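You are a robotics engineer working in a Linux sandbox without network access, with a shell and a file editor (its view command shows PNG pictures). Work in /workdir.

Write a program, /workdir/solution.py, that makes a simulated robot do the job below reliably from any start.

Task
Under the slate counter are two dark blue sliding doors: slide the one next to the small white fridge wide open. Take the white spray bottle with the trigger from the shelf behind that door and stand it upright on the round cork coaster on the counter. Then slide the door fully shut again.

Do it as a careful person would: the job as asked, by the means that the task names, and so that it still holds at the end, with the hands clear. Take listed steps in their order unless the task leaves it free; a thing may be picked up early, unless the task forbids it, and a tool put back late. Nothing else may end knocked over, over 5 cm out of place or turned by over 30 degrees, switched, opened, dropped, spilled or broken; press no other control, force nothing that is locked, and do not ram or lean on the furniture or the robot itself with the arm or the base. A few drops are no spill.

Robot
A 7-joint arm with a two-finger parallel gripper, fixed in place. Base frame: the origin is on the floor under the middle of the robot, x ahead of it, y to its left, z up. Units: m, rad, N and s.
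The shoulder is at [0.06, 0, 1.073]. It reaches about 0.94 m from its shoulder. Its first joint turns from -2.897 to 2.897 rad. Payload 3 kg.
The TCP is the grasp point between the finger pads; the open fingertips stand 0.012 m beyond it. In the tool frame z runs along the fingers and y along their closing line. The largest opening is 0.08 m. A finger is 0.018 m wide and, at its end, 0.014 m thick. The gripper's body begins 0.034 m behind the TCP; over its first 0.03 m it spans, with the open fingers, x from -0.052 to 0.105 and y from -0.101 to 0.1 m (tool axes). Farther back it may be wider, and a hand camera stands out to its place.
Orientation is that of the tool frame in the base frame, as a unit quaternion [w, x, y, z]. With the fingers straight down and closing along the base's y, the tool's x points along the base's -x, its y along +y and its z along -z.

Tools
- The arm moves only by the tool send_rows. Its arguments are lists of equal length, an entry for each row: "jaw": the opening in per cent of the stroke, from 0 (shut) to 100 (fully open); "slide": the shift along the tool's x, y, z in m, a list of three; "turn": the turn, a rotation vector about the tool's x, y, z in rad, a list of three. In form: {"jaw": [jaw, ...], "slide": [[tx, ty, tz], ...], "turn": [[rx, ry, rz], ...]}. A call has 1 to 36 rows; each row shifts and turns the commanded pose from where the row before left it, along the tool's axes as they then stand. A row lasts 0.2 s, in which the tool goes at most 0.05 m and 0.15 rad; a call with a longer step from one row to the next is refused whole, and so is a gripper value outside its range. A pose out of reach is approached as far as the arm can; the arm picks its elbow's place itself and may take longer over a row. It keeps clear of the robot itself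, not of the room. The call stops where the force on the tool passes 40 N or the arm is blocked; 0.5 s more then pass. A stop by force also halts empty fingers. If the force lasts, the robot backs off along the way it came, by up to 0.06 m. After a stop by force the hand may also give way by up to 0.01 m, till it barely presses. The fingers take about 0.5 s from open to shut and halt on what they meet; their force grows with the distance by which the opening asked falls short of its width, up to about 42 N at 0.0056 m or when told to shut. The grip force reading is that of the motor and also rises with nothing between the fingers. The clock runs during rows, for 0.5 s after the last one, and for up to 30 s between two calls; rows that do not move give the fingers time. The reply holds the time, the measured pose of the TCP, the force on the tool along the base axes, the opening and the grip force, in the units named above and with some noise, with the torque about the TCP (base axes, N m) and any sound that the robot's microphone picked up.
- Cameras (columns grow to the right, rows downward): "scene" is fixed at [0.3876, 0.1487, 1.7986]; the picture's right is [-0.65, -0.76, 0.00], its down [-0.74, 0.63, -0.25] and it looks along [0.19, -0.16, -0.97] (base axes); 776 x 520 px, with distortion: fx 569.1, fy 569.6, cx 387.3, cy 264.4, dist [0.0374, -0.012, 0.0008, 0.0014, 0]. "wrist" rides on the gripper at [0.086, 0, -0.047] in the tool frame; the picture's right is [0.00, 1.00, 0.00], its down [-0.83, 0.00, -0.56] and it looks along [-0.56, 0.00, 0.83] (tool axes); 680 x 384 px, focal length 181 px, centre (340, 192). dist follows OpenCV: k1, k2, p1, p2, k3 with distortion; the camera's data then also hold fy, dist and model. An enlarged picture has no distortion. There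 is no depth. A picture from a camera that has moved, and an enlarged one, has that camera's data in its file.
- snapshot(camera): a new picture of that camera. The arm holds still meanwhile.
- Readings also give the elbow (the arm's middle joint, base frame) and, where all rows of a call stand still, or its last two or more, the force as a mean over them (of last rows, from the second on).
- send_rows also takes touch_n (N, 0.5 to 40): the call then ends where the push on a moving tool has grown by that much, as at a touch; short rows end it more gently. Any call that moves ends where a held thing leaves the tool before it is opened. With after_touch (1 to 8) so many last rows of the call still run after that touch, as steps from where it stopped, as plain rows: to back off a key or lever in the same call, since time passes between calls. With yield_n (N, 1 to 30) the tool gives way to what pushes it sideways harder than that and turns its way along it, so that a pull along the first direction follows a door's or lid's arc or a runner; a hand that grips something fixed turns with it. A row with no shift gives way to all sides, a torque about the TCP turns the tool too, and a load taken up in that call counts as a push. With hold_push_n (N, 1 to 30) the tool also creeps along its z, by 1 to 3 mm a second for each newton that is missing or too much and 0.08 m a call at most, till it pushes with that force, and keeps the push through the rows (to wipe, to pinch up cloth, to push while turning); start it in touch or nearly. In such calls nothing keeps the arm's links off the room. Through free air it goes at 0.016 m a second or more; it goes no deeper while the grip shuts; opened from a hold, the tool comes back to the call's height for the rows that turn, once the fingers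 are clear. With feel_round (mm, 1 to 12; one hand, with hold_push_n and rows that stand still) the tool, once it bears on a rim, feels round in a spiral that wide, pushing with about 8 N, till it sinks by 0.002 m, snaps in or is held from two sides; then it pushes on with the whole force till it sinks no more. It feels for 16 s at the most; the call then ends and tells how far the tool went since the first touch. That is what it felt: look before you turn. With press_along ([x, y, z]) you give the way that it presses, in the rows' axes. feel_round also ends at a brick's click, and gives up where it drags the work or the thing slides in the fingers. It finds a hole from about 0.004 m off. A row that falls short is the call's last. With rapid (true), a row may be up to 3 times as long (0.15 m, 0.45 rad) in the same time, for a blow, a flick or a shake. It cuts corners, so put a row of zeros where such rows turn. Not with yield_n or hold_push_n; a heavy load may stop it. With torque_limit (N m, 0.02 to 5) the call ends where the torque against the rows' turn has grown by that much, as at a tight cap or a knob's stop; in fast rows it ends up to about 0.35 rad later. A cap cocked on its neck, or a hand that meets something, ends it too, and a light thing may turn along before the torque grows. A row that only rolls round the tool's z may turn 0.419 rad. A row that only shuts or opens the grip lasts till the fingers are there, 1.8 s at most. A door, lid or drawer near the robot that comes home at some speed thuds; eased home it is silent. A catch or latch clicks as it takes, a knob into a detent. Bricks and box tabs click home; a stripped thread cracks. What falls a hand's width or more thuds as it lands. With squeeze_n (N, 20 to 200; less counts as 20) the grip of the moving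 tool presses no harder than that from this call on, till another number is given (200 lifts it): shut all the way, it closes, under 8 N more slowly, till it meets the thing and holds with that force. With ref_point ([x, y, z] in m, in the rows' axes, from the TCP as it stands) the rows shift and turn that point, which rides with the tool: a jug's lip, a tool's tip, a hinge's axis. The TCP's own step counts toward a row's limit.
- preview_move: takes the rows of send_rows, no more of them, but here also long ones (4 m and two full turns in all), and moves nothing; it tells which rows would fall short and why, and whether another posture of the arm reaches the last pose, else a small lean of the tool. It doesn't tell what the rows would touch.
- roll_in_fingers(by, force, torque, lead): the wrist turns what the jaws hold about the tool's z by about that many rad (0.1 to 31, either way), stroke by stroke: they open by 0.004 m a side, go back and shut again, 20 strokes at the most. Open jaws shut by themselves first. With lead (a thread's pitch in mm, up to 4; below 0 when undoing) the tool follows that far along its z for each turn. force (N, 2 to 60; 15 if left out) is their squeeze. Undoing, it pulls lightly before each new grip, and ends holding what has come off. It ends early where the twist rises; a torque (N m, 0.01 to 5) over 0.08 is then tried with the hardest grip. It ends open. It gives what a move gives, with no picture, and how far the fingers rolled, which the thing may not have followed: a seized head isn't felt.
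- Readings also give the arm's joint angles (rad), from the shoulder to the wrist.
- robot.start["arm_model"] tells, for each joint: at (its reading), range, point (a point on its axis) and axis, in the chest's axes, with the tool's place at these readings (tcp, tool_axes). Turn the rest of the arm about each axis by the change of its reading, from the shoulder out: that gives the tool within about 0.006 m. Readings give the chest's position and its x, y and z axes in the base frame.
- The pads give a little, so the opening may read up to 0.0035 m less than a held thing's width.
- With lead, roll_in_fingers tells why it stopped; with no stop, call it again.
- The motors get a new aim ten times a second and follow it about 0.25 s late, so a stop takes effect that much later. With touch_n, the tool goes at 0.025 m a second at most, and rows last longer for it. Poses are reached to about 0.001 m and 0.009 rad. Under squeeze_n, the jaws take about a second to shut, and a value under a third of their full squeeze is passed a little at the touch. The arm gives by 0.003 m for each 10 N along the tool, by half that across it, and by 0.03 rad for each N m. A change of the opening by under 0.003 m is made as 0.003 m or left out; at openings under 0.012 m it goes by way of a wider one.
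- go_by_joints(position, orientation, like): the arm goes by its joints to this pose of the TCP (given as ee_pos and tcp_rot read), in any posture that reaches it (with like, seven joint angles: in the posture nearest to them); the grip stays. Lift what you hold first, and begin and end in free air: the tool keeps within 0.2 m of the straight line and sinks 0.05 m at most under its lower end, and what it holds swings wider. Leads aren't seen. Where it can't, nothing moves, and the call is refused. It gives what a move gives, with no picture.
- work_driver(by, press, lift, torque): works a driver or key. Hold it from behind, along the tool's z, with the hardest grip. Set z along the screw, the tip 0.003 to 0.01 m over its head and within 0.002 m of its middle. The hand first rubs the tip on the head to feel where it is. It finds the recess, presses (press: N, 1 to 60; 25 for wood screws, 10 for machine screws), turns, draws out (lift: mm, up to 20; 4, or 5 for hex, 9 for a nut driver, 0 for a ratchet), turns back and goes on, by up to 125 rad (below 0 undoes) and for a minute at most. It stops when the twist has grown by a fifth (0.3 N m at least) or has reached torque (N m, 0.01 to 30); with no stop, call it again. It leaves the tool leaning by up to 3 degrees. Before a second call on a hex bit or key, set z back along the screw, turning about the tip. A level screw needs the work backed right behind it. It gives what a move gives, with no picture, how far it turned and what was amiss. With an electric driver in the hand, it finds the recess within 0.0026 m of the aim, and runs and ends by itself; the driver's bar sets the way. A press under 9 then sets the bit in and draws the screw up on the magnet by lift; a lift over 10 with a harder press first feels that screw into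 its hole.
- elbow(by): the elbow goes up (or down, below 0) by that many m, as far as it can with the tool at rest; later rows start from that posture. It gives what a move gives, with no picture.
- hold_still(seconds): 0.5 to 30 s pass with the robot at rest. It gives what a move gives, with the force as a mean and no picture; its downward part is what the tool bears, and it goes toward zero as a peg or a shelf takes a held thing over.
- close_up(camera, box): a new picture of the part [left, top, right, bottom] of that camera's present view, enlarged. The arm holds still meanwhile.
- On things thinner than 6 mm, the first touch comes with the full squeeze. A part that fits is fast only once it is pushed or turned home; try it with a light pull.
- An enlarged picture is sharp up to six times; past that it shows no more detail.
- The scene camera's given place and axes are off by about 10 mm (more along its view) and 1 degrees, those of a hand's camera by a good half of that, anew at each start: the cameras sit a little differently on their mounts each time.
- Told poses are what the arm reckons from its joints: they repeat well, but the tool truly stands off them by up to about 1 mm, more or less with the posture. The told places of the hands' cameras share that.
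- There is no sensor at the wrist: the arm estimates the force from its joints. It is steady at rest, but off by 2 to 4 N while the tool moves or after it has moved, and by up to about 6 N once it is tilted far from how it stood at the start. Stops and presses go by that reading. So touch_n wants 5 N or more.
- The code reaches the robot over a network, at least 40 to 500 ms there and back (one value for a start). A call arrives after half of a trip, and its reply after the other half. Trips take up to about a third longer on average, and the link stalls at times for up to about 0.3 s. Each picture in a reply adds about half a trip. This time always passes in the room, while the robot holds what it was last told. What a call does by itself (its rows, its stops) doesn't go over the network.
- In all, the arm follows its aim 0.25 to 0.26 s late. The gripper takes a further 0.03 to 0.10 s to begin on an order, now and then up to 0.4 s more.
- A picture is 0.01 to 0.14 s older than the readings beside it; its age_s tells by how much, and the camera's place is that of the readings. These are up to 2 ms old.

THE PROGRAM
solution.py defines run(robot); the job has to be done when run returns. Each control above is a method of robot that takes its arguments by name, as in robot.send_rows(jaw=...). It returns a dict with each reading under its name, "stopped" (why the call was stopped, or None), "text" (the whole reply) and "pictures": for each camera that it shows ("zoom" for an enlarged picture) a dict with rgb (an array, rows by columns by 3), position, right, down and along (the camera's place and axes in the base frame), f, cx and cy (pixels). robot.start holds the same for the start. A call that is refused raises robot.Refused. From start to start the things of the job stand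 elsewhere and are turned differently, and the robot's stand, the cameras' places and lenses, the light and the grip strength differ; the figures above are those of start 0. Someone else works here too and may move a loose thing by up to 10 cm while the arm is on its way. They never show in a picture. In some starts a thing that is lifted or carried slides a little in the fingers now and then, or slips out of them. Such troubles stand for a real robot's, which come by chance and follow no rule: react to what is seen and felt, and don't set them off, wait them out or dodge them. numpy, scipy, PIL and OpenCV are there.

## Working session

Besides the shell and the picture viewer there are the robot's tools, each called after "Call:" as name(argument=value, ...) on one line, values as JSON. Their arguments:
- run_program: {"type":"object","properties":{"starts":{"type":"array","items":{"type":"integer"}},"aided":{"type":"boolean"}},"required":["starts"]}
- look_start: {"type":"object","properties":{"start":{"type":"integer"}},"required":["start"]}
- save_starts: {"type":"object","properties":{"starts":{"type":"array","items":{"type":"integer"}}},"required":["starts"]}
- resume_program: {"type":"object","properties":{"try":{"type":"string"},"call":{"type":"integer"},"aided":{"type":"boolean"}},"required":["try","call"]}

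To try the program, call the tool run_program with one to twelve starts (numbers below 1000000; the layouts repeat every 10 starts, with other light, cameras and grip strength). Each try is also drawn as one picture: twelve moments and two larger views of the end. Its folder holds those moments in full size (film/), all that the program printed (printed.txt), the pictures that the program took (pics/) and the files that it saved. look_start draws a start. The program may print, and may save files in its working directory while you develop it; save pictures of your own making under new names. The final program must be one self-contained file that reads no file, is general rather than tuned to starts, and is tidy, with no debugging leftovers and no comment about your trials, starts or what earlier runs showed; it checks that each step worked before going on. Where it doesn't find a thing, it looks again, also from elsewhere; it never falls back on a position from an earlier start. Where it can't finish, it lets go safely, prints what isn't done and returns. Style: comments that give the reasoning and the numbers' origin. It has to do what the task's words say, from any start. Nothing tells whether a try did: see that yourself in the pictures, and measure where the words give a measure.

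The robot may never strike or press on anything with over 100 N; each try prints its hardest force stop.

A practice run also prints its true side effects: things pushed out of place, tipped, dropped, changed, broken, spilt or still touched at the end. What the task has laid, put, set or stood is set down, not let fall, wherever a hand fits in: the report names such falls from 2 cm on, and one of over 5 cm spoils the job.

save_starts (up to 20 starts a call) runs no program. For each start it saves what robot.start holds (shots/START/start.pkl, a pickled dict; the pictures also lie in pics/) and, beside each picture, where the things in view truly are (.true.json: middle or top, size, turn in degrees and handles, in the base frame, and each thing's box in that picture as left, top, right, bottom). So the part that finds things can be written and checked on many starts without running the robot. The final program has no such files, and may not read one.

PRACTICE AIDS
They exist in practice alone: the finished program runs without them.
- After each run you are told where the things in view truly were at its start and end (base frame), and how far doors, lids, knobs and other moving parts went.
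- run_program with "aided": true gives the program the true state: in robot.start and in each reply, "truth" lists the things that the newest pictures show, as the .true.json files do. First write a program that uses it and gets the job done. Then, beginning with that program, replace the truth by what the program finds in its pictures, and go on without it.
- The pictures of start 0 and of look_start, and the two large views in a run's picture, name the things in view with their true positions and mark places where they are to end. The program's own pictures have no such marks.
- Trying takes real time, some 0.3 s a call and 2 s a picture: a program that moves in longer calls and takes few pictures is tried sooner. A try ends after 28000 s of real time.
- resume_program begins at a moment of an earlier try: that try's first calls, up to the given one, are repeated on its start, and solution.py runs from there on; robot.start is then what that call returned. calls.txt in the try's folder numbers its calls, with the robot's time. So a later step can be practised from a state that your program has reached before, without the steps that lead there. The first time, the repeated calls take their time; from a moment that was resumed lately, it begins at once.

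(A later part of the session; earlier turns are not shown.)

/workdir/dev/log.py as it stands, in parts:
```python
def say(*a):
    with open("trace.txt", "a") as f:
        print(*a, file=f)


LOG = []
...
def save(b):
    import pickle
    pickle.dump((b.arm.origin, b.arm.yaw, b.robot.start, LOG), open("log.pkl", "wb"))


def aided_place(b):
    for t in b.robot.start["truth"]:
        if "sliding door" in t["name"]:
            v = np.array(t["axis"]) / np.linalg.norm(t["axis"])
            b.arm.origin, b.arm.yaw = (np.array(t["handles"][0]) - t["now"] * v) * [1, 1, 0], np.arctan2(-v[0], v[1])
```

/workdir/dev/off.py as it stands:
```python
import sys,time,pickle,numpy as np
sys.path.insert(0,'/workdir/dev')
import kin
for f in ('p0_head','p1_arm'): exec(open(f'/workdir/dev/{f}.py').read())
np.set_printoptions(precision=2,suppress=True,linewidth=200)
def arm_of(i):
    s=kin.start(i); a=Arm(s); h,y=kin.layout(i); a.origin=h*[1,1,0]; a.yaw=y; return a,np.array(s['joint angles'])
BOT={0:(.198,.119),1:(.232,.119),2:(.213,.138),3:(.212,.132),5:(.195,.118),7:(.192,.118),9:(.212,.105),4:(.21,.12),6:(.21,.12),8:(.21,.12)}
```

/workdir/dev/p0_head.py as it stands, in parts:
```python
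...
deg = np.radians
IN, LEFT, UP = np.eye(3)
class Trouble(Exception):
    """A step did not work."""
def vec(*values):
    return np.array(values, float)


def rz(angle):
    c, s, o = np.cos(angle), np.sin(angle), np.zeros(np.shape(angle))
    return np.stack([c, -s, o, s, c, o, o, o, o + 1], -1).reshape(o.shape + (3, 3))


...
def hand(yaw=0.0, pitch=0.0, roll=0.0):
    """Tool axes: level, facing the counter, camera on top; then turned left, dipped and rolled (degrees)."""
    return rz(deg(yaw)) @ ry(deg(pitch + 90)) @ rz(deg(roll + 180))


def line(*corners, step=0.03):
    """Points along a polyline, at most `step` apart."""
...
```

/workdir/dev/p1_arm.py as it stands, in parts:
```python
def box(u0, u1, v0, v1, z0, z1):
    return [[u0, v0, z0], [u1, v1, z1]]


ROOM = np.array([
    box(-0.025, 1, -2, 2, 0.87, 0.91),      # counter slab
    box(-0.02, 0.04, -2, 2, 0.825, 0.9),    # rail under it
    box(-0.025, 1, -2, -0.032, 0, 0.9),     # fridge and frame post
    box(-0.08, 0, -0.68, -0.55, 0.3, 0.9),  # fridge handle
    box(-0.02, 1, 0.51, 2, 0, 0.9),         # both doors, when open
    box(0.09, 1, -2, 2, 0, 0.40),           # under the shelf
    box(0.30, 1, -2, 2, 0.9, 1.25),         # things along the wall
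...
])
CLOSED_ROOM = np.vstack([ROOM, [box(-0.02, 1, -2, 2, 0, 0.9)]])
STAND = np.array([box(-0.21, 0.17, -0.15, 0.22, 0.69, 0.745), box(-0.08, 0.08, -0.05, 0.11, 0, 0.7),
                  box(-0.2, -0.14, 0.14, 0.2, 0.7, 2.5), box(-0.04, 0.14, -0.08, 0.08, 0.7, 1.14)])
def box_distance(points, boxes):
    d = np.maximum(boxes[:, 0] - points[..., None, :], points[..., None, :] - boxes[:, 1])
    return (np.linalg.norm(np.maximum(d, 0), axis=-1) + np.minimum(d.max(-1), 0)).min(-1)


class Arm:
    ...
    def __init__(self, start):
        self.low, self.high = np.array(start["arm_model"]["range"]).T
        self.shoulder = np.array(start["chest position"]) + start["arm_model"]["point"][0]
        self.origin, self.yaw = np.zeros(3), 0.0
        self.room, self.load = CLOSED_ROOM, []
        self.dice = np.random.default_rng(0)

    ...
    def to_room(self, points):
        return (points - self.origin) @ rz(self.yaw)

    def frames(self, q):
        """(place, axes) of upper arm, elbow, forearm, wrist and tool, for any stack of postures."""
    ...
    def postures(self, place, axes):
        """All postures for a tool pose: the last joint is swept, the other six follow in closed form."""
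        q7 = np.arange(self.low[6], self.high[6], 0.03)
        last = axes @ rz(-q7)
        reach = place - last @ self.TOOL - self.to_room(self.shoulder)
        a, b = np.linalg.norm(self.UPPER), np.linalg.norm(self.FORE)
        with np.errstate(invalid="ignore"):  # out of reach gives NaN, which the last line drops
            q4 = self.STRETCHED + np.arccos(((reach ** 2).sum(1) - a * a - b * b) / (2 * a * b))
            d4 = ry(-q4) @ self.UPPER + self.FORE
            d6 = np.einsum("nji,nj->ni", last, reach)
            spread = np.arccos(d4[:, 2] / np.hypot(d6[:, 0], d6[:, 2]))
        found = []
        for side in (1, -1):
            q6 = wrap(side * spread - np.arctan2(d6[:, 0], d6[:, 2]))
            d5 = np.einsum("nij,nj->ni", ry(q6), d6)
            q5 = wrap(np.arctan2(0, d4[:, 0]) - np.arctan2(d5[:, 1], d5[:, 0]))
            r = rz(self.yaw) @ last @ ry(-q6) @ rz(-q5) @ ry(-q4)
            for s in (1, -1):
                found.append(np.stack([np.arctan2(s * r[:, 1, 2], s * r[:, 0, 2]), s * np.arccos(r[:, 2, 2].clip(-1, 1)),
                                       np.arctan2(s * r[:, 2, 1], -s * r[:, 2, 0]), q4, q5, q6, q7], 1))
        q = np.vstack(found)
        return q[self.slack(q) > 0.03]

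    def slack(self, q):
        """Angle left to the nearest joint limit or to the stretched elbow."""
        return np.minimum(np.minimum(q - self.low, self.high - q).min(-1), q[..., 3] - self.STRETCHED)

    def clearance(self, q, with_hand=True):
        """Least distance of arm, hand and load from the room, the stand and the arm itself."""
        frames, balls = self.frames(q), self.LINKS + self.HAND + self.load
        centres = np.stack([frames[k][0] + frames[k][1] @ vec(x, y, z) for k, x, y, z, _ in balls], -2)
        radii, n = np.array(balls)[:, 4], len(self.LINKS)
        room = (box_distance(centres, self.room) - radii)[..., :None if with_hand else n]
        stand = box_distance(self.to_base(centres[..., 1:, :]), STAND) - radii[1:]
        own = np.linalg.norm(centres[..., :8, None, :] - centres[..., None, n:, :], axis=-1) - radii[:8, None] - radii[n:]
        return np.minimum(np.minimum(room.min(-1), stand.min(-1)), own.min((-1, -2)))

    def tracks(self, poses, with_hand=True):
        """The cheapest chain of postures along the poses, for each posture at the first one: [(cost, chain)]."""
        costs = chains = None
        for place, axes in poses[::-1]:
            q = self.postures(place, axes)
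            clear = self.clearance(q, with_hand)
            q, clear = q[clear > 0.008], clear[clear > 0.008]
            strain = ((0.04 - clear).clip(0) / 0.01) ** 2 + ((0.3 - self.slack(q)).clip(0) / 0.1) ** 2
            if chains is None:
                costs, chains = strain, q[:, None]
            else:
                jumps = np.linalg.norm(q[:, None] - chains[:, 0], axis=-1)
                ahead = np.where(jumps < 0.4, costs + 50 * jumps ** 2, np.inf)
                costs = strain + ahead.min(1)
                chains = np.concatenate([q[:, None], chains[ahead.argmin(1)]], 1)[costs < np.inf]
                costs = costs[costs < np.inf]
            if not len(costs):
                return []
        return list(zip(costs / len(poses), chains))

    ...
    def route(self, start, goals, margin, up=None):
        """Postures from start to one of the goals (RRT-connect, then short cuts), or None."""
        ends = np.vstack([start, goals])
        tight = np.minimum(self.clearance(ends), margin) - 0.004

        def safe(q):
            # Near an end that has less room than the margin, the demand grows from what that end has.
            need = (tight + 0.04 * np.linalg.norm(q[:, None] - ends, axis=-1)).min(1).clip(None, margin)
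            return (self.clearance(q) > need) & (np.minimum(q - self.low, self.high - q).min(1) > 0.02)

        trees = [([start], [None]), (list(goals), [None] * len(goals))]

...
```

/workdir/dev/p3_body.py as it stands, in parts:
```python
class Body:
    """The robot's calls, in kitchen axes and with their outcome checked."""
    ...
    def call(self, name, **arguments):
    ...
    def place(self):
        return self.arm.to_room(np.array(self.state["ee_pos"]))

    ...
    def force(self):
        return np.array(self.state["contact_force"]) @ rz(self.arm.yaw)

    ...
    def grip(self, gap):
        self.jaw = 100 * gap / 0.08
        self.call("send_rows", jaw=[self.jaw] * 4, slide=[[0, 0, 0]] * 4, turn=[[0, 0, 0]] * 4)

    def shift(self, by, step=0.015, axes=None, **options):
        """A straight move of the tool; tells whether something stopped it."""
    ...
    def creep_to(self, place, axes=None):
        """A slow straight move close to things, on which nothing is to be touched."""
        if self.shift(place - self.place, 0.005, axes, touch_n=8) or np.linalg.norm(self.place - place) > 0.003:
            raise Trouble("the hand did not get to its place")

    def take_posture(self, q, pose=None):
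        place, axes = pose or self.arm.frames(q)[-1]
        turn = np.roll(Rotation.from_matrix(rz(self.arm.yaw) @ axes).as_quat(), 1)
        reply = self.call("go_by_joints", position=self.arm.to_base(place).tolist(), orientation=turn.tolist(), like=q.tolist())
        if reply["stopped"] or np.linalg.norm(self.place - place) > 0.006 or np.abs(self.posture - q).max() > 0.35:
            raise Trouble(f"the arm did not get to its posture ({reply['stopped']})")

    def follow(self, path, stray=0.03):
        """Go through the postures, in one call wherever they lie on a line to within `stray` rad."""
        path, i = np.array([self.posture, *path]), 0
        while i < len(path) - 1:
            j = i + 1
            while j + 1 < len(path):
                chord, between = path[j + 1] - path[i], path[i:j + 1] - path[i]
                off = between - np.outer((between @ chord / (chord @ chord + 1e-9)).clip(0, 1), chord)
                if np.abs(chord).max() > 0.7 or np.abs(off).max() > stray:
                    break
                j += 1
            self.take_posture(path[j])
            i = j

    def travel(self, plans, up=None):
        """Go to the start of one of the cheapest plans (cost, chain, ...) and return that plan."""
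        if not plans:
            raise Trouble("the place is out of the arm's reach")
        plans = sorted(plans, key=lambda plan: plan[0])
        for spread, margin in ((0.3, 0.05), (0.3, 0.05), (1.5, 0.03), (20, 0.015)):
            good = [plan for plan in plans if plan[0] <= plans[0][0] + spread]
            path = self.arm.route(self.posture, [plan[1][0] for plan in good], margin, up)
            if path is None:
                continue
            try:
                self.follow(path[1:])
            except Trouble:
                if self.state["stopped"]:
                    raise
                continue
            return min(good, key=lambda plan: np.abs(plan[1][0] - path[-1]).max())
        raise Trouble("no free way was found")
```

```bash
cd /workdir; cat > dev/an6.py <<'E'
exec(open('/workdir/dev/off.py').read())
for i,u,v in ((3,.208,.1875),(3,.215,.1875),(5,.191,.1735),(3,.19,.19),(3,.17,.195),(3,.15,.2)):
    a,q0=arm_of(i); a.room=ROOM
    print(i,u,v)
    for p in (5,0,-5,-10,-15,-20):
        row=[]
        for yaw in range(-40,11,5):
            best=-9; 
            for roll in (-90,90):
                q=a.postures(vec(u,v,0.701),hand(yaw,p,roll))
                if len(q):
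                    c=a.clearance(q,False); k=c.argmax()
                    if c[k]>best: best=c[k]; bq=q[k]
            row.append('   .   ' if best<-1 else '%3d/%3d'%(best*1000,a.slack(bq)*100))
        print('  %3d'%p,' '.join(row))
E
python3 dev/an6.py; cat runs/008_start3/trace.txt | cut -c1-220 | tail -32
```

```text
3 0.208 0.1875
    5 -18/  7 -23/  3 -29/  3 -34/  4 -37/  3 -29/  3 -33/  3 -36/  4 -38/  5 -50/  6 -58/  5
    0  -3/  3  -9/  4 -14/  6 -17/  4 -11/  4 -14/  3 -17/  3 -19/  4 -20/  4 -31/  4 -40/  5
   -5    .      6/  5   2/  4   0/  3   3/  4   1/  4   0/  3   0/  4 -10/  3 -19/  3 -24/  3
  -10    .       .       .     18/  5  15/  3  18/  3  17/  4   6/  4  -3/  4    .       .   
  -15    .       .       .       .       .       .       .       .       .       .       .   
  -20    .       .       .       .       .       .       .       .       .       .       .   
3 0.215 0.1875
    5    .    -21/  4 -28/  4 -33/  5 -36/  5 -32/  4 -35/  3 -37/  4 -46/  4 -56/  5 -62/  3
    0    .       .    -12/  3 -17/  5 -19/  4 -16/  4 -18/  3 -19/  3 -28/  4 -37/  3 -46/  3
   -5    .       .       .      0/  4   0/  3   0/  3   0/  3 -10/  3 -20/  3    .       .   
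  -10    .       .       .       .       .       .       .       .       .       .       .   
  -15    .       .       .       .       .       .       .       .       .       .       .   
  -20    .       .       .       .       .       .       .       .       .       .       .   
5 0.191 0.1735
    5 -16/  4 -21/  4 -26/  5 -31/  3 -35/  3 -17/  3 -21/  3 -25/  3 -31/  5 -35/  5 -36/  3
    0  -2/  4  -6/  3 -11/  3 -15/  3   0/  3  -4/  3  -7/  4 -11/  3 -15/  4 -17/  3 -19/  4
   -5  13/  3   8/  4   4/  4   1/  4  13/  3  10/  3   7/  3   4/  3   1/  4   0/  4  -6/  4
  -10  30/  3  25/  6  22/  3  19/  3  28/  4  26/  4  24/  3  21/  4  19/  3  15/  5   2/  6
  -15    .     43/  7  41/  4  38/  5  44/  4  43/  3  41/  4  39/  3  37/  3  25/  5  16/  3
  -20    .       .     59/  3  58/  3  53/  6  59/  3  58/  3  54/  3  45/  3  34/  4  25/  3
3 0.19 0.19
    5 -20/  3 -25/  4 -31/  3 -35/  3 -20/  3 -24/  3 -29/  3 -33/  4 -36/  3 -37/  4 -48/  5
    0  -6/  4 -11/  5 -15/  3  -3/  3  -6/  3 -10/  3 -14/  5 -17/  4 -19/  6 -20/  6 -30/  6
   -5   9/  5   4/  6   1/  4  10/  4   8/  3   5/  4   2/  4   0/  4   0/  4  -4/  6 -12/  5
  -10  26/  5  22/  5  19/  4  25/  4  23/  4  22/  3  20/  3  18/  4  18/  5   8/  4   0/  3
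  -15    .     41/  4  38/  8  37/  7  40/  3  39/  3  38/  3  38/  3  28/  3  18/  3   8/  3
  -20    .       .       .       .     51/  3    .     50/  3    .       .       .       .   
3 0.17 0.195
    5 -22/  4 -28/  5 -32/  3  -9/  3 -12/  3 -16/  3 -22/  4 -27/  4 -32/  4 -35/  3 -40/  9
    0  -8/  4 -12/  3 -16/  5   3/  3   0/  4  -2/  3  -6/  3 -10/  3 -14/  6 -15/ 13 -22/  8
   -5   8/  3   3/  5  19/  3  17/  5  16/  3  13/  4  10/  4   7/  3   4/  4   3/  8  -3/  3
  -10  24/  7  22/  3  19/  4  32/  3  31/  3  29/  3  27/  3  25/  3  23/  4  22/  5  13/  4
  -15  42/  7  40/  4  38/  6  48/  4  47/  5  46/  4  45/  3  43/  3  42/  5  39/  3  28/  4
  -20  62/  3  59/  8  58/  4  63/  3  63/  4  62/  4  62/  3  62/  3  57/  3  46/  4  36/  4
3 0.15 0.2
    5 -21/  4 -25/  4 -29/  4   3/  4   1/  3  -1/  3  -6/  3 -12/  4 -17/  3 -22/  5 -28/  7
    0  -7/  4  -9/  3  16/  3  16/  3  14/  3  11/  3   7/  3   2/  5  -1/  5  -4/  4  -9/  3
   -5   9/  3   6/  5  28/  5  29/  4  27/  5  25/  4  22/  5  19/  5  16/  3  13/  6   8/  3
  -10  26/  3  24/  4  43/  4  43/  3  42/  3  41/  3  38/  5  36/  5  34/  3  32/ 10  25/  4
  -15  43/  7  42/  5  58/  3  57/  5  57/  3  56/  3  54/  4  53/  5  51/  4  50/  3  42/  3
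  -20  62/  4  61/  3  72/  4  73/  3  72/  4  72/  4  71/  3  70/  4  69/  4  65/  3  54/  6
move 52.7 [-0.0801  0.2502  0.6596] F [ 3.3 -0.1 -2.1] gap 0.0798 q [-0.88, 1.222, 0.377, 2.087, 2.445, 1.447, -0.36] clear 0.164  
move 56.5 [-0.0804  0.2503  0.6593] F [ 2.8 -0.8 -3. ] gap 0.0798 q [-0.585, 1.138, 0.168, 2.114, 2.628, 1.588, -1.754] clear 0.165  
move 58.5 [0.0703 0.2495 0.6997] F [ 2.2 -0.2 -2.7] gap 0.0798 q [-0.59, 1.19, 0.349, 1.717, 2.677, 1.204, -1.747] clear 0.067  
move 61.5 [0.0705 0.2493 0.7173] F [ 2.1  0.  -3.1] gap 0.0798 q [-0.6, 1.145, 0.358, 1.758, 2.686, 1.199, -1.747] clear 0.064 stopped in row 12: the force on the tool changed by as much as was asked; the commanded pose 
move 62.5 [0.0703 0.2499 0.6798] F [ 3.9  0.1 -1.6] gap 0.0798 q [-0.574, 1.244, 0.333, 1.67, 2.67, 1.216, -1.742] clear 0.076  
move 63.9 [0.0287 0.2302 0.6707] F [ 3.4 -0.8 -2.7] gap 0.0798 q [-0.808, 1.422, 0.517, 1.749, 2.662, 1.513, -2.033] clear 0.146  
grip 65.5 [0.0287 0.2303 0.6705] F [ 3.2 -0.8 -2.7] gap 0.0315 q [-0.808, 1.422, 0.517, 1.749, 2.662, 1.513, -2.033] clear 0.146  
6.0329550776865 [-0.893   1.6474  0.781   1.3982  2.4697  1.1884 -2.1277]
joints 66.9 [0.1127 0.2135 0.6833] F [ 3.4 -0.3 -2. ] gap 0.0315 q [-0.878, 1.634, 0.763, 1.401, 2.492, 1.204, -2.122] clear 0.078  
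    off [ 0.02 -0.01 -0.02  0.    0.02  0.02  0.01]
move 69.8 [0.1614 0.1997 0.693 ] F [ 3.8 -1.5 -1.8] gap 0.0315 q [-0.75, 1.677, 0.777, 1.138, 2.506, 1.077, -2.032] clear 0.041  
move 71.6 [0.1836 0.1939 0.6961] F [ 2.5  0.3 -2. ] gap 0.0315 q [-0.672, 1.71, 0.78, 0.977, 2.524, 0.998, -1.995] clear 0.028  
move 73.6 [0.2083 0.1877 0.7011] F [ 2.3  0.5 -2.2] gap 0.0315 q [-0.473, 1.723, 0.59, 0.716, 2.688, 0.922, -1.85] clear 0.019  
grip 75.1 [0.208 0.188 0.699] F [ 3.  -0.1 -3.3] gap 0.0161 q [-0.473, 1.726, 0.595, 0.712, 2.691, 0.913, -1.843] clear 0.019  
BOTTLE [0.225 0.132 0.577] -96.0 9 [0.439, 0.715]
TRIGGER -0.0
still 76.5 [0.2082 0.1877 0.6995] F [ 3.1  0.1 -3.3] gap 0.0161 q [-0.475, 1.724, 0.595, 0.712, 2.691, 0.913, -1.845] clear 0.017  
move 78.1 [0.2054 0.1876 0.7091] F [ 3.7 -0.8 -9.5] gap 0.0161 q [-0.517, 1.672, 0.604, 0.822, 2.693, 0.955, -1.876] clear 0.011  
BOTTLE [0.223 0.13  0.587] -96.0 9 [0.449, 0.725]
TRIGGER -0.0
still 79.5 [0.2051 0.1874 0.7086] F [ 3.3 -0.9 -9.6] gap 0.0161 q [-0.517, 1.672, 0.602, 0.822, 2.693, 0.956, -1.876] clear 0.011  
[0.12, 0.12, 0.26]
move 82.1 [0.16   0.1892 0.7072] F [  3.1  -1.3 -10. ] gap 0.0161 q [-0.691, 1.48, 0.62, 1.248, 2.752, 0.986, -1.99] clear -0.002 stopped in row 11: the arm was blocked; the commanded pose is now the measured one 
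BOTTLE [0.163 0.135 0.583] -96.0 2 [0.446, 0.719]
TRIGGER -0.0
move 84.4 [0.1607 0.1889 0.6997] F [ 3.5 -0.3 -6.4] gap 0.0161 q [-0.679, 1.499, 0.613, 1.22, 2.747, 0.986, -1.983] clear 0.003 stopped in row 6: the force on the tool changed by as much as was asked; the commanded pose 
BOTTLE [0.163 0.135 0.576] -96.0 2 [0.439, 0.712]
TRIGGER -0.0
grip 86.0 [0.1605 0.1886 0.7011] F [4.2 0.9 0.8] gap 0.0316 q [-0.681, 1.497, 0.613, 1.222, 2.745, 0.988, -1.981] clear 0.002  
BOTTLE [0.168 0.135 0.575] -95.0 0 [0.44, 0.71]
TRIGGER -0.0
```

```bash
cd /workdir; python3 - <<'E'
s=open('dev/p1_arm.py').read()
s=s.replace("""            q, clear = q[clear > 0.008], clear[clear > 0.008]
            strain = ((0.04 - clear).clip(0) / 0.01) ** 2 + ((0.3 - self.slack(q)).clip(0) / 0.1) ** 2
""","""            q, clear = q[clear > 0.004], clear[clear > 0.004]
            strain = (0.03 / clear) ** 2 + 0.15 / self.slack(q)
""")
s=s.replace("return q[self.slack(q) > 0.03]","return q[self.slack(q) > 0.012]").replace("self.high[6], 0.03)","self.high[6], 0.02)")
s=s.replace("""    def clearance(self, q, with_hand=True):""","""    def clearance(self, q, with_hand=True, also=()):""")
s=s.replace("box_distance(centres, self.room)","box_distance(centres, np.array([*ROOM, *also]))")
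s=s.replace("""CLOSED_ROOM = np.vstack([ROOM, [box(-0.02, 1, -2, 2, 0, 0.9)]])
""","""DOORWAY = box(-0.02, 1, -2, 2, 0, 0.9)
SHELF_SPACE = box(0.08, 1, -2, 2, 0, 0.9)
""")
s=s.replace("self.room, self.load = CLOSED_ROOM, []","self.keep_out, self.load = [DOORWAY], []")
s=s.replace("np.minimum(self.clearance(ends), margin)","np.minimum(self.clearance(ends, also=self.keep_out), margin)")
s=s.replace("return (self.clearance(q) > need) & (np.minimum(q - self.low, self.high - q).min(1) > 0.02)","return (self.clearance(q, also=self.keep_out) > need) & (self.slack(q) > 0.01)")
s=s.replace("    box(-0.02, 1, 0.51, 2, 0, 0.9),         # both doors, when open\n","    box(-0.02, 1, 0.51, 2, 0, 0.9),         # both doors, when open\n")
open('dev/p1_arm.py','w').write(s)
E
cat > dev/p4_job.py <<'E'
TRAVEL = 0.54
SHELF, COUNTER, COASTER_TOP = 0.44, 0.91, 0.916
NECK = 0.187
NOZZLE = vec(0, 0.057, 0.261)
BOTTLE_BALLS = [(0, y, z, 0.035) for y in (-0.025, 0.025) for z in (0.035, 0.09)] + [
    (0, 0, 0.14, 0.035), (0, 0.035, 0.245, 0.028), (0, -0.02, 0.255, 0.025)]


def ahead(yaw):
    return rz(deg(yaw)) @ IN


class Job:
    def __init__(self, robot):
        self.body = Body(robot)
        self.arm, self.eye = self.body.arm, Eye(self.body)
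        self.door = 0.0

    def plans(self, poses, *notes, extra=0.0, with_hand=True):
        return [(cost + extra, chain, *notes) for cost, chain in self.arm.tracks(poses, with_hand)]

    def go_near(self, poses, up=None):
        """Go to one of these poses; the earlier ones are preferred."""
        self.body.travel([plan for i, pose in enumerate(poses) for plan in self.plans([pose], extra=0.15 * i)], up)

    # ---- the door

    def find_door(self):
        self.eye.find_kitchen()
        self.go_near([(vec(u, v, z), hand()) for u in (-0.14, -0.11) for z in (0.66, 0.7) for v in (0.2, 0.12)])
        self.eye.study_door(0.0)

    def plan_stroke(self, goal):
        for share, slack in ((1, 0.07), (0.55, 0.07), (0.3, 0.04)):
            end, plans = self.door + share * (goal - self.door), []
            for z in (0.612, 0.57, 0.53):
                for pitch in (-5, 0, 5, 10):
                    path = line(vec(-0.07, self.door, z), vec(-0.008, self.door, z), vec(-0.008, end, z), vec(-0.06, end, z))
                    plans += self.plans([(p, hand(0, pitch)) for p in path], end, z, pitch, with_hand=False)
            plans = [plan for plan in sorted(plans, key=lambda plan: plan[0])[:200]
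                     if self.arm.slack(plan[1]).min() > slack and self.arm.clearance(plan[1], False).min() > 0.02]
            if plans:
                return plans
        return []

    def stroke(self, goal):
        body = self.body
        body.grip(0.024)
        _, chain, end, z, pitch = body.travel(self.plan_stroke(goal))
        self.door = self.eye.study_door(self.door)
        body.creep_to(vec(-0.04, self.door, z), hand(0, pitch))
        self.door = self.eye.study_door(self.door)
        try:
            body.creep_to(vec(-0.008, self.door, z))
            body.grip(0)
            if not 0.008 < body.gap < 0.016:
                raise Trouble("the handle is not between the fingers")
            way, last = np.sign(end - self.door), abs(end - goal) < 1e-6
            stop = end - way * 0.015 * last
            while way * (stop - body.place[1]) > 0.008:
                body.steer(chain)
                piece = way * min(0.07, abs(stop - body.place[1]))
                blocked = body.shift(vec(0.0002 * body.force[0] * (abs(body.force[0]) > 6), piece, 0))
                self.door = body.place[1]
                if blocked or body.gap < 0.008:
                    raise Trouble("the door does not follow the hand")
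            home = False
            for _ in range(4 * last):
                before = body.place[1]
                touched = body.shift(way * 0.03 * LEFT, 0.004, touch_n=10)
                self.door = body.place[1]
                if touched and abs(self.door - before) < 0.002:
                    home = True
                    break
            return home and abs(self.door - goal) < 0.01 and body.gap > 0.008
        finally:
            body.take_posture(body.posture, (body.place, body.axes))
            body.grip(0.022)
            body.shift(-0.05 * IN, 0.01)

    def slide_door(self, goal):
        self.arm.keep_out[0] = DOORWAY
        for _ in range(6):
            try:
                if self.stroke(goal):
                    return
            except Trouble as trouble:
                print("Trying again:", trouble)
        raise Trouble("the door did not reach its stop")

    # ---- the bottle

    def survey_shelf(self):
        self.arm.keep_out[0] = SHELF_SPACE
        views = []
        for v, yaws in ((0.30, (-20, -10, -30)), (0.14, (0, -10, 10))):
            self.go_near([(vec(u, v, z), hand(yaw)) for u in (-0.03, -0.06, 0.0) for z in (0.63, 0.66) for yaw in yaws])
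            views.append(self.eye.look())
        return self.eye.find_bottle(views, SHELF)

    def plan_neck(self, foot):
        plans, neck = [], foot + NECK * UP
        for yaw in range(-40, 21, 5):
            back = ahead(yaw) * max(neck[0] - 0.02, 0.1) / ahead(yaw)[0]
            way_in = line(neck - back, neck - 0.06 * ahead(yaw), neck - 0.03 * ahead(yaw))
            for pitch in (-5, 0, 5, 10):
                poses = [(p, hand(yaw, pitch)) for p in way_in + line(neck, neck + 0.015 * UP, neck + 0.015 * UP - back)]
                plans += self.plans(poses, len(way_in), yaw, pitch, extra=(yaw / 40) ** 2 + (pitch / 15) ** 2)
        return [plan for plan in sorted(plans, key=lambda plan: plan[0])[:200]
                if self.arm.slack(plan[1]).min() > 0.03 and self.arm.clearance(plan[1]).min() > 0.012]

    def draw_nearer(self, foot, turn):
        body, plans = self.body, []
        nozzle = foot + rz(turn) @ NOZZLE
        spot = vec(0.135, max(foot[1], 0.145), SHELF) + rz(turn) @ NOZZLE
        for yaw in range(-30, 1, 5):
            for pitch in (-7, -10, -13):
                for short in (0.003, 0.007):
                    axes, level = hand(yaw, pitch, -90), hand(yaw, -3, -90)
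                    grasp = nozzle - short * axes[:, 2]
                    way_in = line(grasp - axes[:, 2] * (grasp[0] - 0.03) / axes[0, 2], grasp - 0.06 * axes[:, 2], grasp - 0.03 * axes[:, 2])
                    draw = line(grasp + 0.005 * UP, spot + 0.005 * UP, step=0.02)
                    poses = [(p, axes) for p in way_in + [grasp] + draw]
                    poses += [(spot + 0.005 * UP, hand(yaw, (pitch - 3) / 2, -90)), (spot + 0.005 * UP, level)]
                    poses += [(p, level) for p in line(spot, spot - 0.1 * level[:, 2])]
                    plans += self.plans(poses, len(way_in), len(way_in) + len(draw) + 3, axes, short, extra=200 * short)
        body.grip(0.032)
        _, chain, at, down, axes, short = body.travel(plans)
        body.follow(chain[1:at - 1], 0.01)
        foot, turn = self.eye.check_bottle(foot, turn)
        grasp = foot + rz(turn) @ NOZZLE - short * axes[:, 2]
        body.follow(chain[at - 1:at], 0.01)
        body.creep_to(grasp - 0.025 * axes[:, 2], axes)
        self.eye.look()
        body.creep_to(grasp)
        body.grip(0)
        self.eye.look()
        body.follow(chain[at + 1:down], 0.01)
        body.shift(-0.015 * UP, 0.002, touch_n=5)
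        self.eye.look()
        body.grip(0.032)
        body.shift(-0.03 * body.axes[:, 2], 0.005)
        body.follow(chain[down + 2:], 0.01)

    def take_bottle(self):
        body = self.body
        for _ in range(3):
            foot, turn = self.survey_shelf()
            plans = self.plan_neck(foot)
            if plans:
                break
            self.draw_nearer(foot, turn)
        body.grip(0.05)
        _, chain, at, yaw, pitch = body.travel(plans)
        self.eye.look()
        body.follow(chain[1:at - 1], 0.01)
        foot, turn = self.eye.check_bottle(foot, turn)
        body.follow(chain[at - 1:at], 0.01)
        body.creep_to(foot + NECK * UP, hand(yaw, pitch))
        self.eye.look()
        body.grip(0)
        self.eye.look()
        body.shift(0.015 * UP, 0.005)
        self.eye.look()
        self.arm.load = [(4, *(rz(turn) @ vec(x, y, z) - NECK * UP) @ body.axes, r) for x, y, z, r in BOTTLE_BALLS]
        body.follow(chain[at + 2:], 0.01)
        self.eye.look()
        return yaw, pitch

    def place_bottle(self, held_yaw, pitch):
        body, up = self.body, UP @ self.body.axes
        coaster = self.eye.find_coaster()
        self.go_near([(coaster + (NECK + 0.06) * UP + rz(deg(yaw)) @ vec(-back, side, 0), hand(yaw, pitch))
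                      for back, side in ((0.18, 0.15), (0.12, 0.15)) for yaw in (-15, -30, 0, -45)], up)
        self.eye.look()
        coaster = self.eye.find_coaster()
        neck, plans, load = coaster + NECK * UP, [], self.arm.load
        self.arm.load = []
        for yaw in range(-45, 31, 15):
            poses = [(p, hand(yaw, pitch)) for p in line(neck + 0.05 * UP, neck, neck - 0.13 * ahead(yaw))]
            plans += self.plans(poses, yaw, extra=((yaw - held_yaw) / 45) ** 2)
        self.arm.load = load
        _, chain, yaw = body.travel(plans, up)
        self.eye.look()
        self.eye.look("scene")
        body.creep_to(neck + 0.025 * UP)
        body.shift(-0.04 * UP, 0.002, touch_n=6)
        self.eye.look()
        body.grip(0.05)
        self.arm.load = []
        body.shift(-0.06 * ahead(yaw), 0.01)
        body.follow(chain[-3:], 0.01)
        body.grip(0.08)
        self.eye.look()
        self.eye.look("scene")
        self.arm.keep_out.append(box(coaster[0] - 0.065, coaster[0] + 0.065, coaster[1] - 0.065, coaster[1] + 0.065, 0.9, 1.2))

    def run(self):
        self.find_door()
        self.slide_door(TRAVEL)
        self.place_bottle(*self.take_bottle())
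        self.slide_door(0.0)
        self.eye.look()
        self.eye.look("scene")


E
python3 - <<'E'
s=open('/workdir/dev/p3_body.py').read()
s=s.replace('''    def follow(self''','''    def steer(self, chain):
        """Without moving the tool, bring the elbow to where the chain has it."""
        pose = self.place, self.axes
        wanted = chain[np.linalg.norm(self.arm.frames(chain)[-1][0] - pose[0], axis=1).argmin()]
        options = self.arm.postures(*pose)
        for _ in range(3):
            near = options[np.abs(options - self.posture).max(1) < 0.15]
            if not len(near):
                break
            q = near[np.linalg.norm(near - wanted, axis=1).argmin()]
            if np.abs(q - self.posture).max() < 0.06:
                break
            self.take_posture(q, pose)

    def follow(self''')
s=s.replace('''        plans = sorted(plans, key=lambda plan: plan[0])
''','''        plans = [(plan[0] + 0.15 * np.linalg.norm(plan[1][0] - self.posture), *plan[1:]) for plan in plans]
        plans.sort(key=lambda plan: plan[0])
''')
open('/workdir/dev/p3_body.py','w').write(s)
E
cat > dev/aid.py <<'E'


class Eye:
    def __init__(self, body):
        self.body, self.arm, self.seen = body, body.arm, {}
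        self.note(body.robot.start)

    def note(self, r):
        for t in r.get("truth") or []:
            self.seen[t["name"]] = t
            if t["name"] == "desengordurante bottle":
                say("   BOTTLE", self.arm.to_room(np.array(t["centre"])), round(t["yaw"] + 90 - np.degrees(self.arm.yaw), 1), t["tilt"], t["foot_top_z"])

    def look(self, camera="wrist"):
        r = self.body.call("snapshot", camera=camera)
        self.note(r)
        return r

    def find_kitchen(self):
        aided_place(self.body)

    def study_door(self, door):
        self.look()
        if self.body.gap > 0.07 or self.body.place[0] > -0.05:
            self.body.call("close_up", camera="wrist", box=[200, 210, 480, 368])
        return self.seen["shelf cupboard sliding door"]["now"]

    def find_bottle(self, views, level):
        self.zoom()
        t = self.seen["desengordurante bottle"]
        turn = deg(t["yaw"] + 90) - self.arm.yaw
        return self.arm.to_room(np.array(t["centre"])) * [1, 1, 0] + level * UP - rz(turn) @ LEFT * 0.0025, turn

    def zoom(self):
        c = LOG[-1][1]["pictures"]["wrist"]
        p = np.array(self.seen["desengordurante bottle"]["centre"]) + 0.1 * UP - c["position"]
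        x, y = 340 + 181 * p @ c["right"] / (p @ c["along"]), 192 + 181 * p @ c["down"] / (p @ c["along"])
        w = min(191, 181 * 0.06 / (p @ c["along"]))
        x, y = np.clip(x, w * 1.77, 680 - w * 1.77), np.clip(y, w, 384 - w)
        self.body.call("close_up", camera="wrist", box=[int(x - w * 1.77), int(y - w), int(x + w * 1.77), int(y + w)])

    def check_bottle(self, foot, turn):
        self.look()
        new = self.find_bottle(None, foot[2])
        if np.linalg.norm(new[0] - foot) > 0.005:
            say("MOVED", foot, new)
            raise Trouble("moved")
        return new

    def find_coaster(self):
        c = self.arm.to_room(np.array(self.seen["cork coaster"]["centre"])) * [1, 1, 0] + COASTER_TOP * UP
        say("   COASTER", c)
        return c


def run(robot):
    job = Job(robot)
    try:
        job.run()
    except Trouble as e:
        print("TROUBLE", e)
    finally:
        save(job.body)
E
cat dev/p0_head.py dev/p1_arm.py dev/p3_body.py dev/p4_job.py dev/log.py dev/aid.py > solution.py
```

```text
(no output)
```

Call:
run_program(starts=[0,3], aided=true)

```text
start 0: the program ran to its end; ended at 141 s after 109 calls; force stops 0; side effects: none; picture: runs/011_start0/film.png
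truly, at the start (base frame, m): shelf cupboard sliding door middle [0.658, 0.07, 0.441], slid to 0.0 (shut 0.0, open 0.54); cork coaster middle [0.733, 0.03, 0.913], turned 102.0 degrees
truly, at the end (base frame, m): shelf cupboard sliding door middle [0.658, 0.07, 0.441], slid to -0.0 (shut 0.0, open 0.54); desengordurante bottle middle [0.734, 0.033, 1.051], turned -117.0 degrees; cork coaster middle [0.733, 0.03, 0.913], turned 102.0 degrees; small fridge door middle [0.655, -0.556, 0.451], turned to 0.0 degrees (shut 0.0, open 112.0); sponge middle [0.816, 0.06, 0.456]
truly, parts that move: shelf cupboard sliding door slides from 0 (shut) to 540 (open) mm: 0 at the start, 0 to 540 on the way, -0 at the end; small fridge door turns from 0 (shut) to 112 (open) degrees: 0 at the start, 0 to 0 on the way, 0 at the end; sink cupboard sliding door slides from 0 (shut) to 540 (open) mm: 0 at the start, 0 to 0 on the way, 0 at the end; desengordurante bottle trigger turns from 0 (shut) to 20 (open) degrees: -0 at the start, -0 to -0 on the way, -0 at the end

start 3: the program ran to its end; ended at 185 s after 148 calls; force stops 0; side effects: none; picture: runs/011_start3/film.png
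truly, at the start (base frame, m): shelf cupboard sliding door middle [0.708, -0.08, 0.441], slid to 0.0 (shut 0.0, open 0.54); cork coaster middle [0.85, -0.11, 0.913], turned -2.0 degrees
truly, at the end (base frame, m): shelf cupboard sliding door middle [0.708, -0.08, 0.441], slid to -0.0 (shut 0.0, open 0.54); desengordurante bottle middle [0.865, -0.119, 1.051], turned -127.0 degrees; cork coaster middle [0.85, -0.11, 0.913], turned -2.0 degrees; small fridge door middle [0.705, -0.706, 0.451], turned to 0.0 degrees (shut 0.0, open 112.0); sponge middle [0.88, -0.075, 0.456]
truly, parts that move: shelf cupboard sliding door slides from 0 (shut) to 540 (open) mm: 0 at the start, 0 to 540 on the way, -0 at the end; small fridge door turns from 0 (shut) to 112 (open) degrees: 0 at the start, 0 to 0 on the way, 0 at the end; sink cupboard sliding door slides from 0 (shut) to 540 (open) mm: 0 at the start, 0 to 0 on the way, 0 at the end; desengordurante bottle trigger turns from 0 (shut) to 20 (open) degrees: -0 at the start, -0 to -0 on the way, -0 at the end
```

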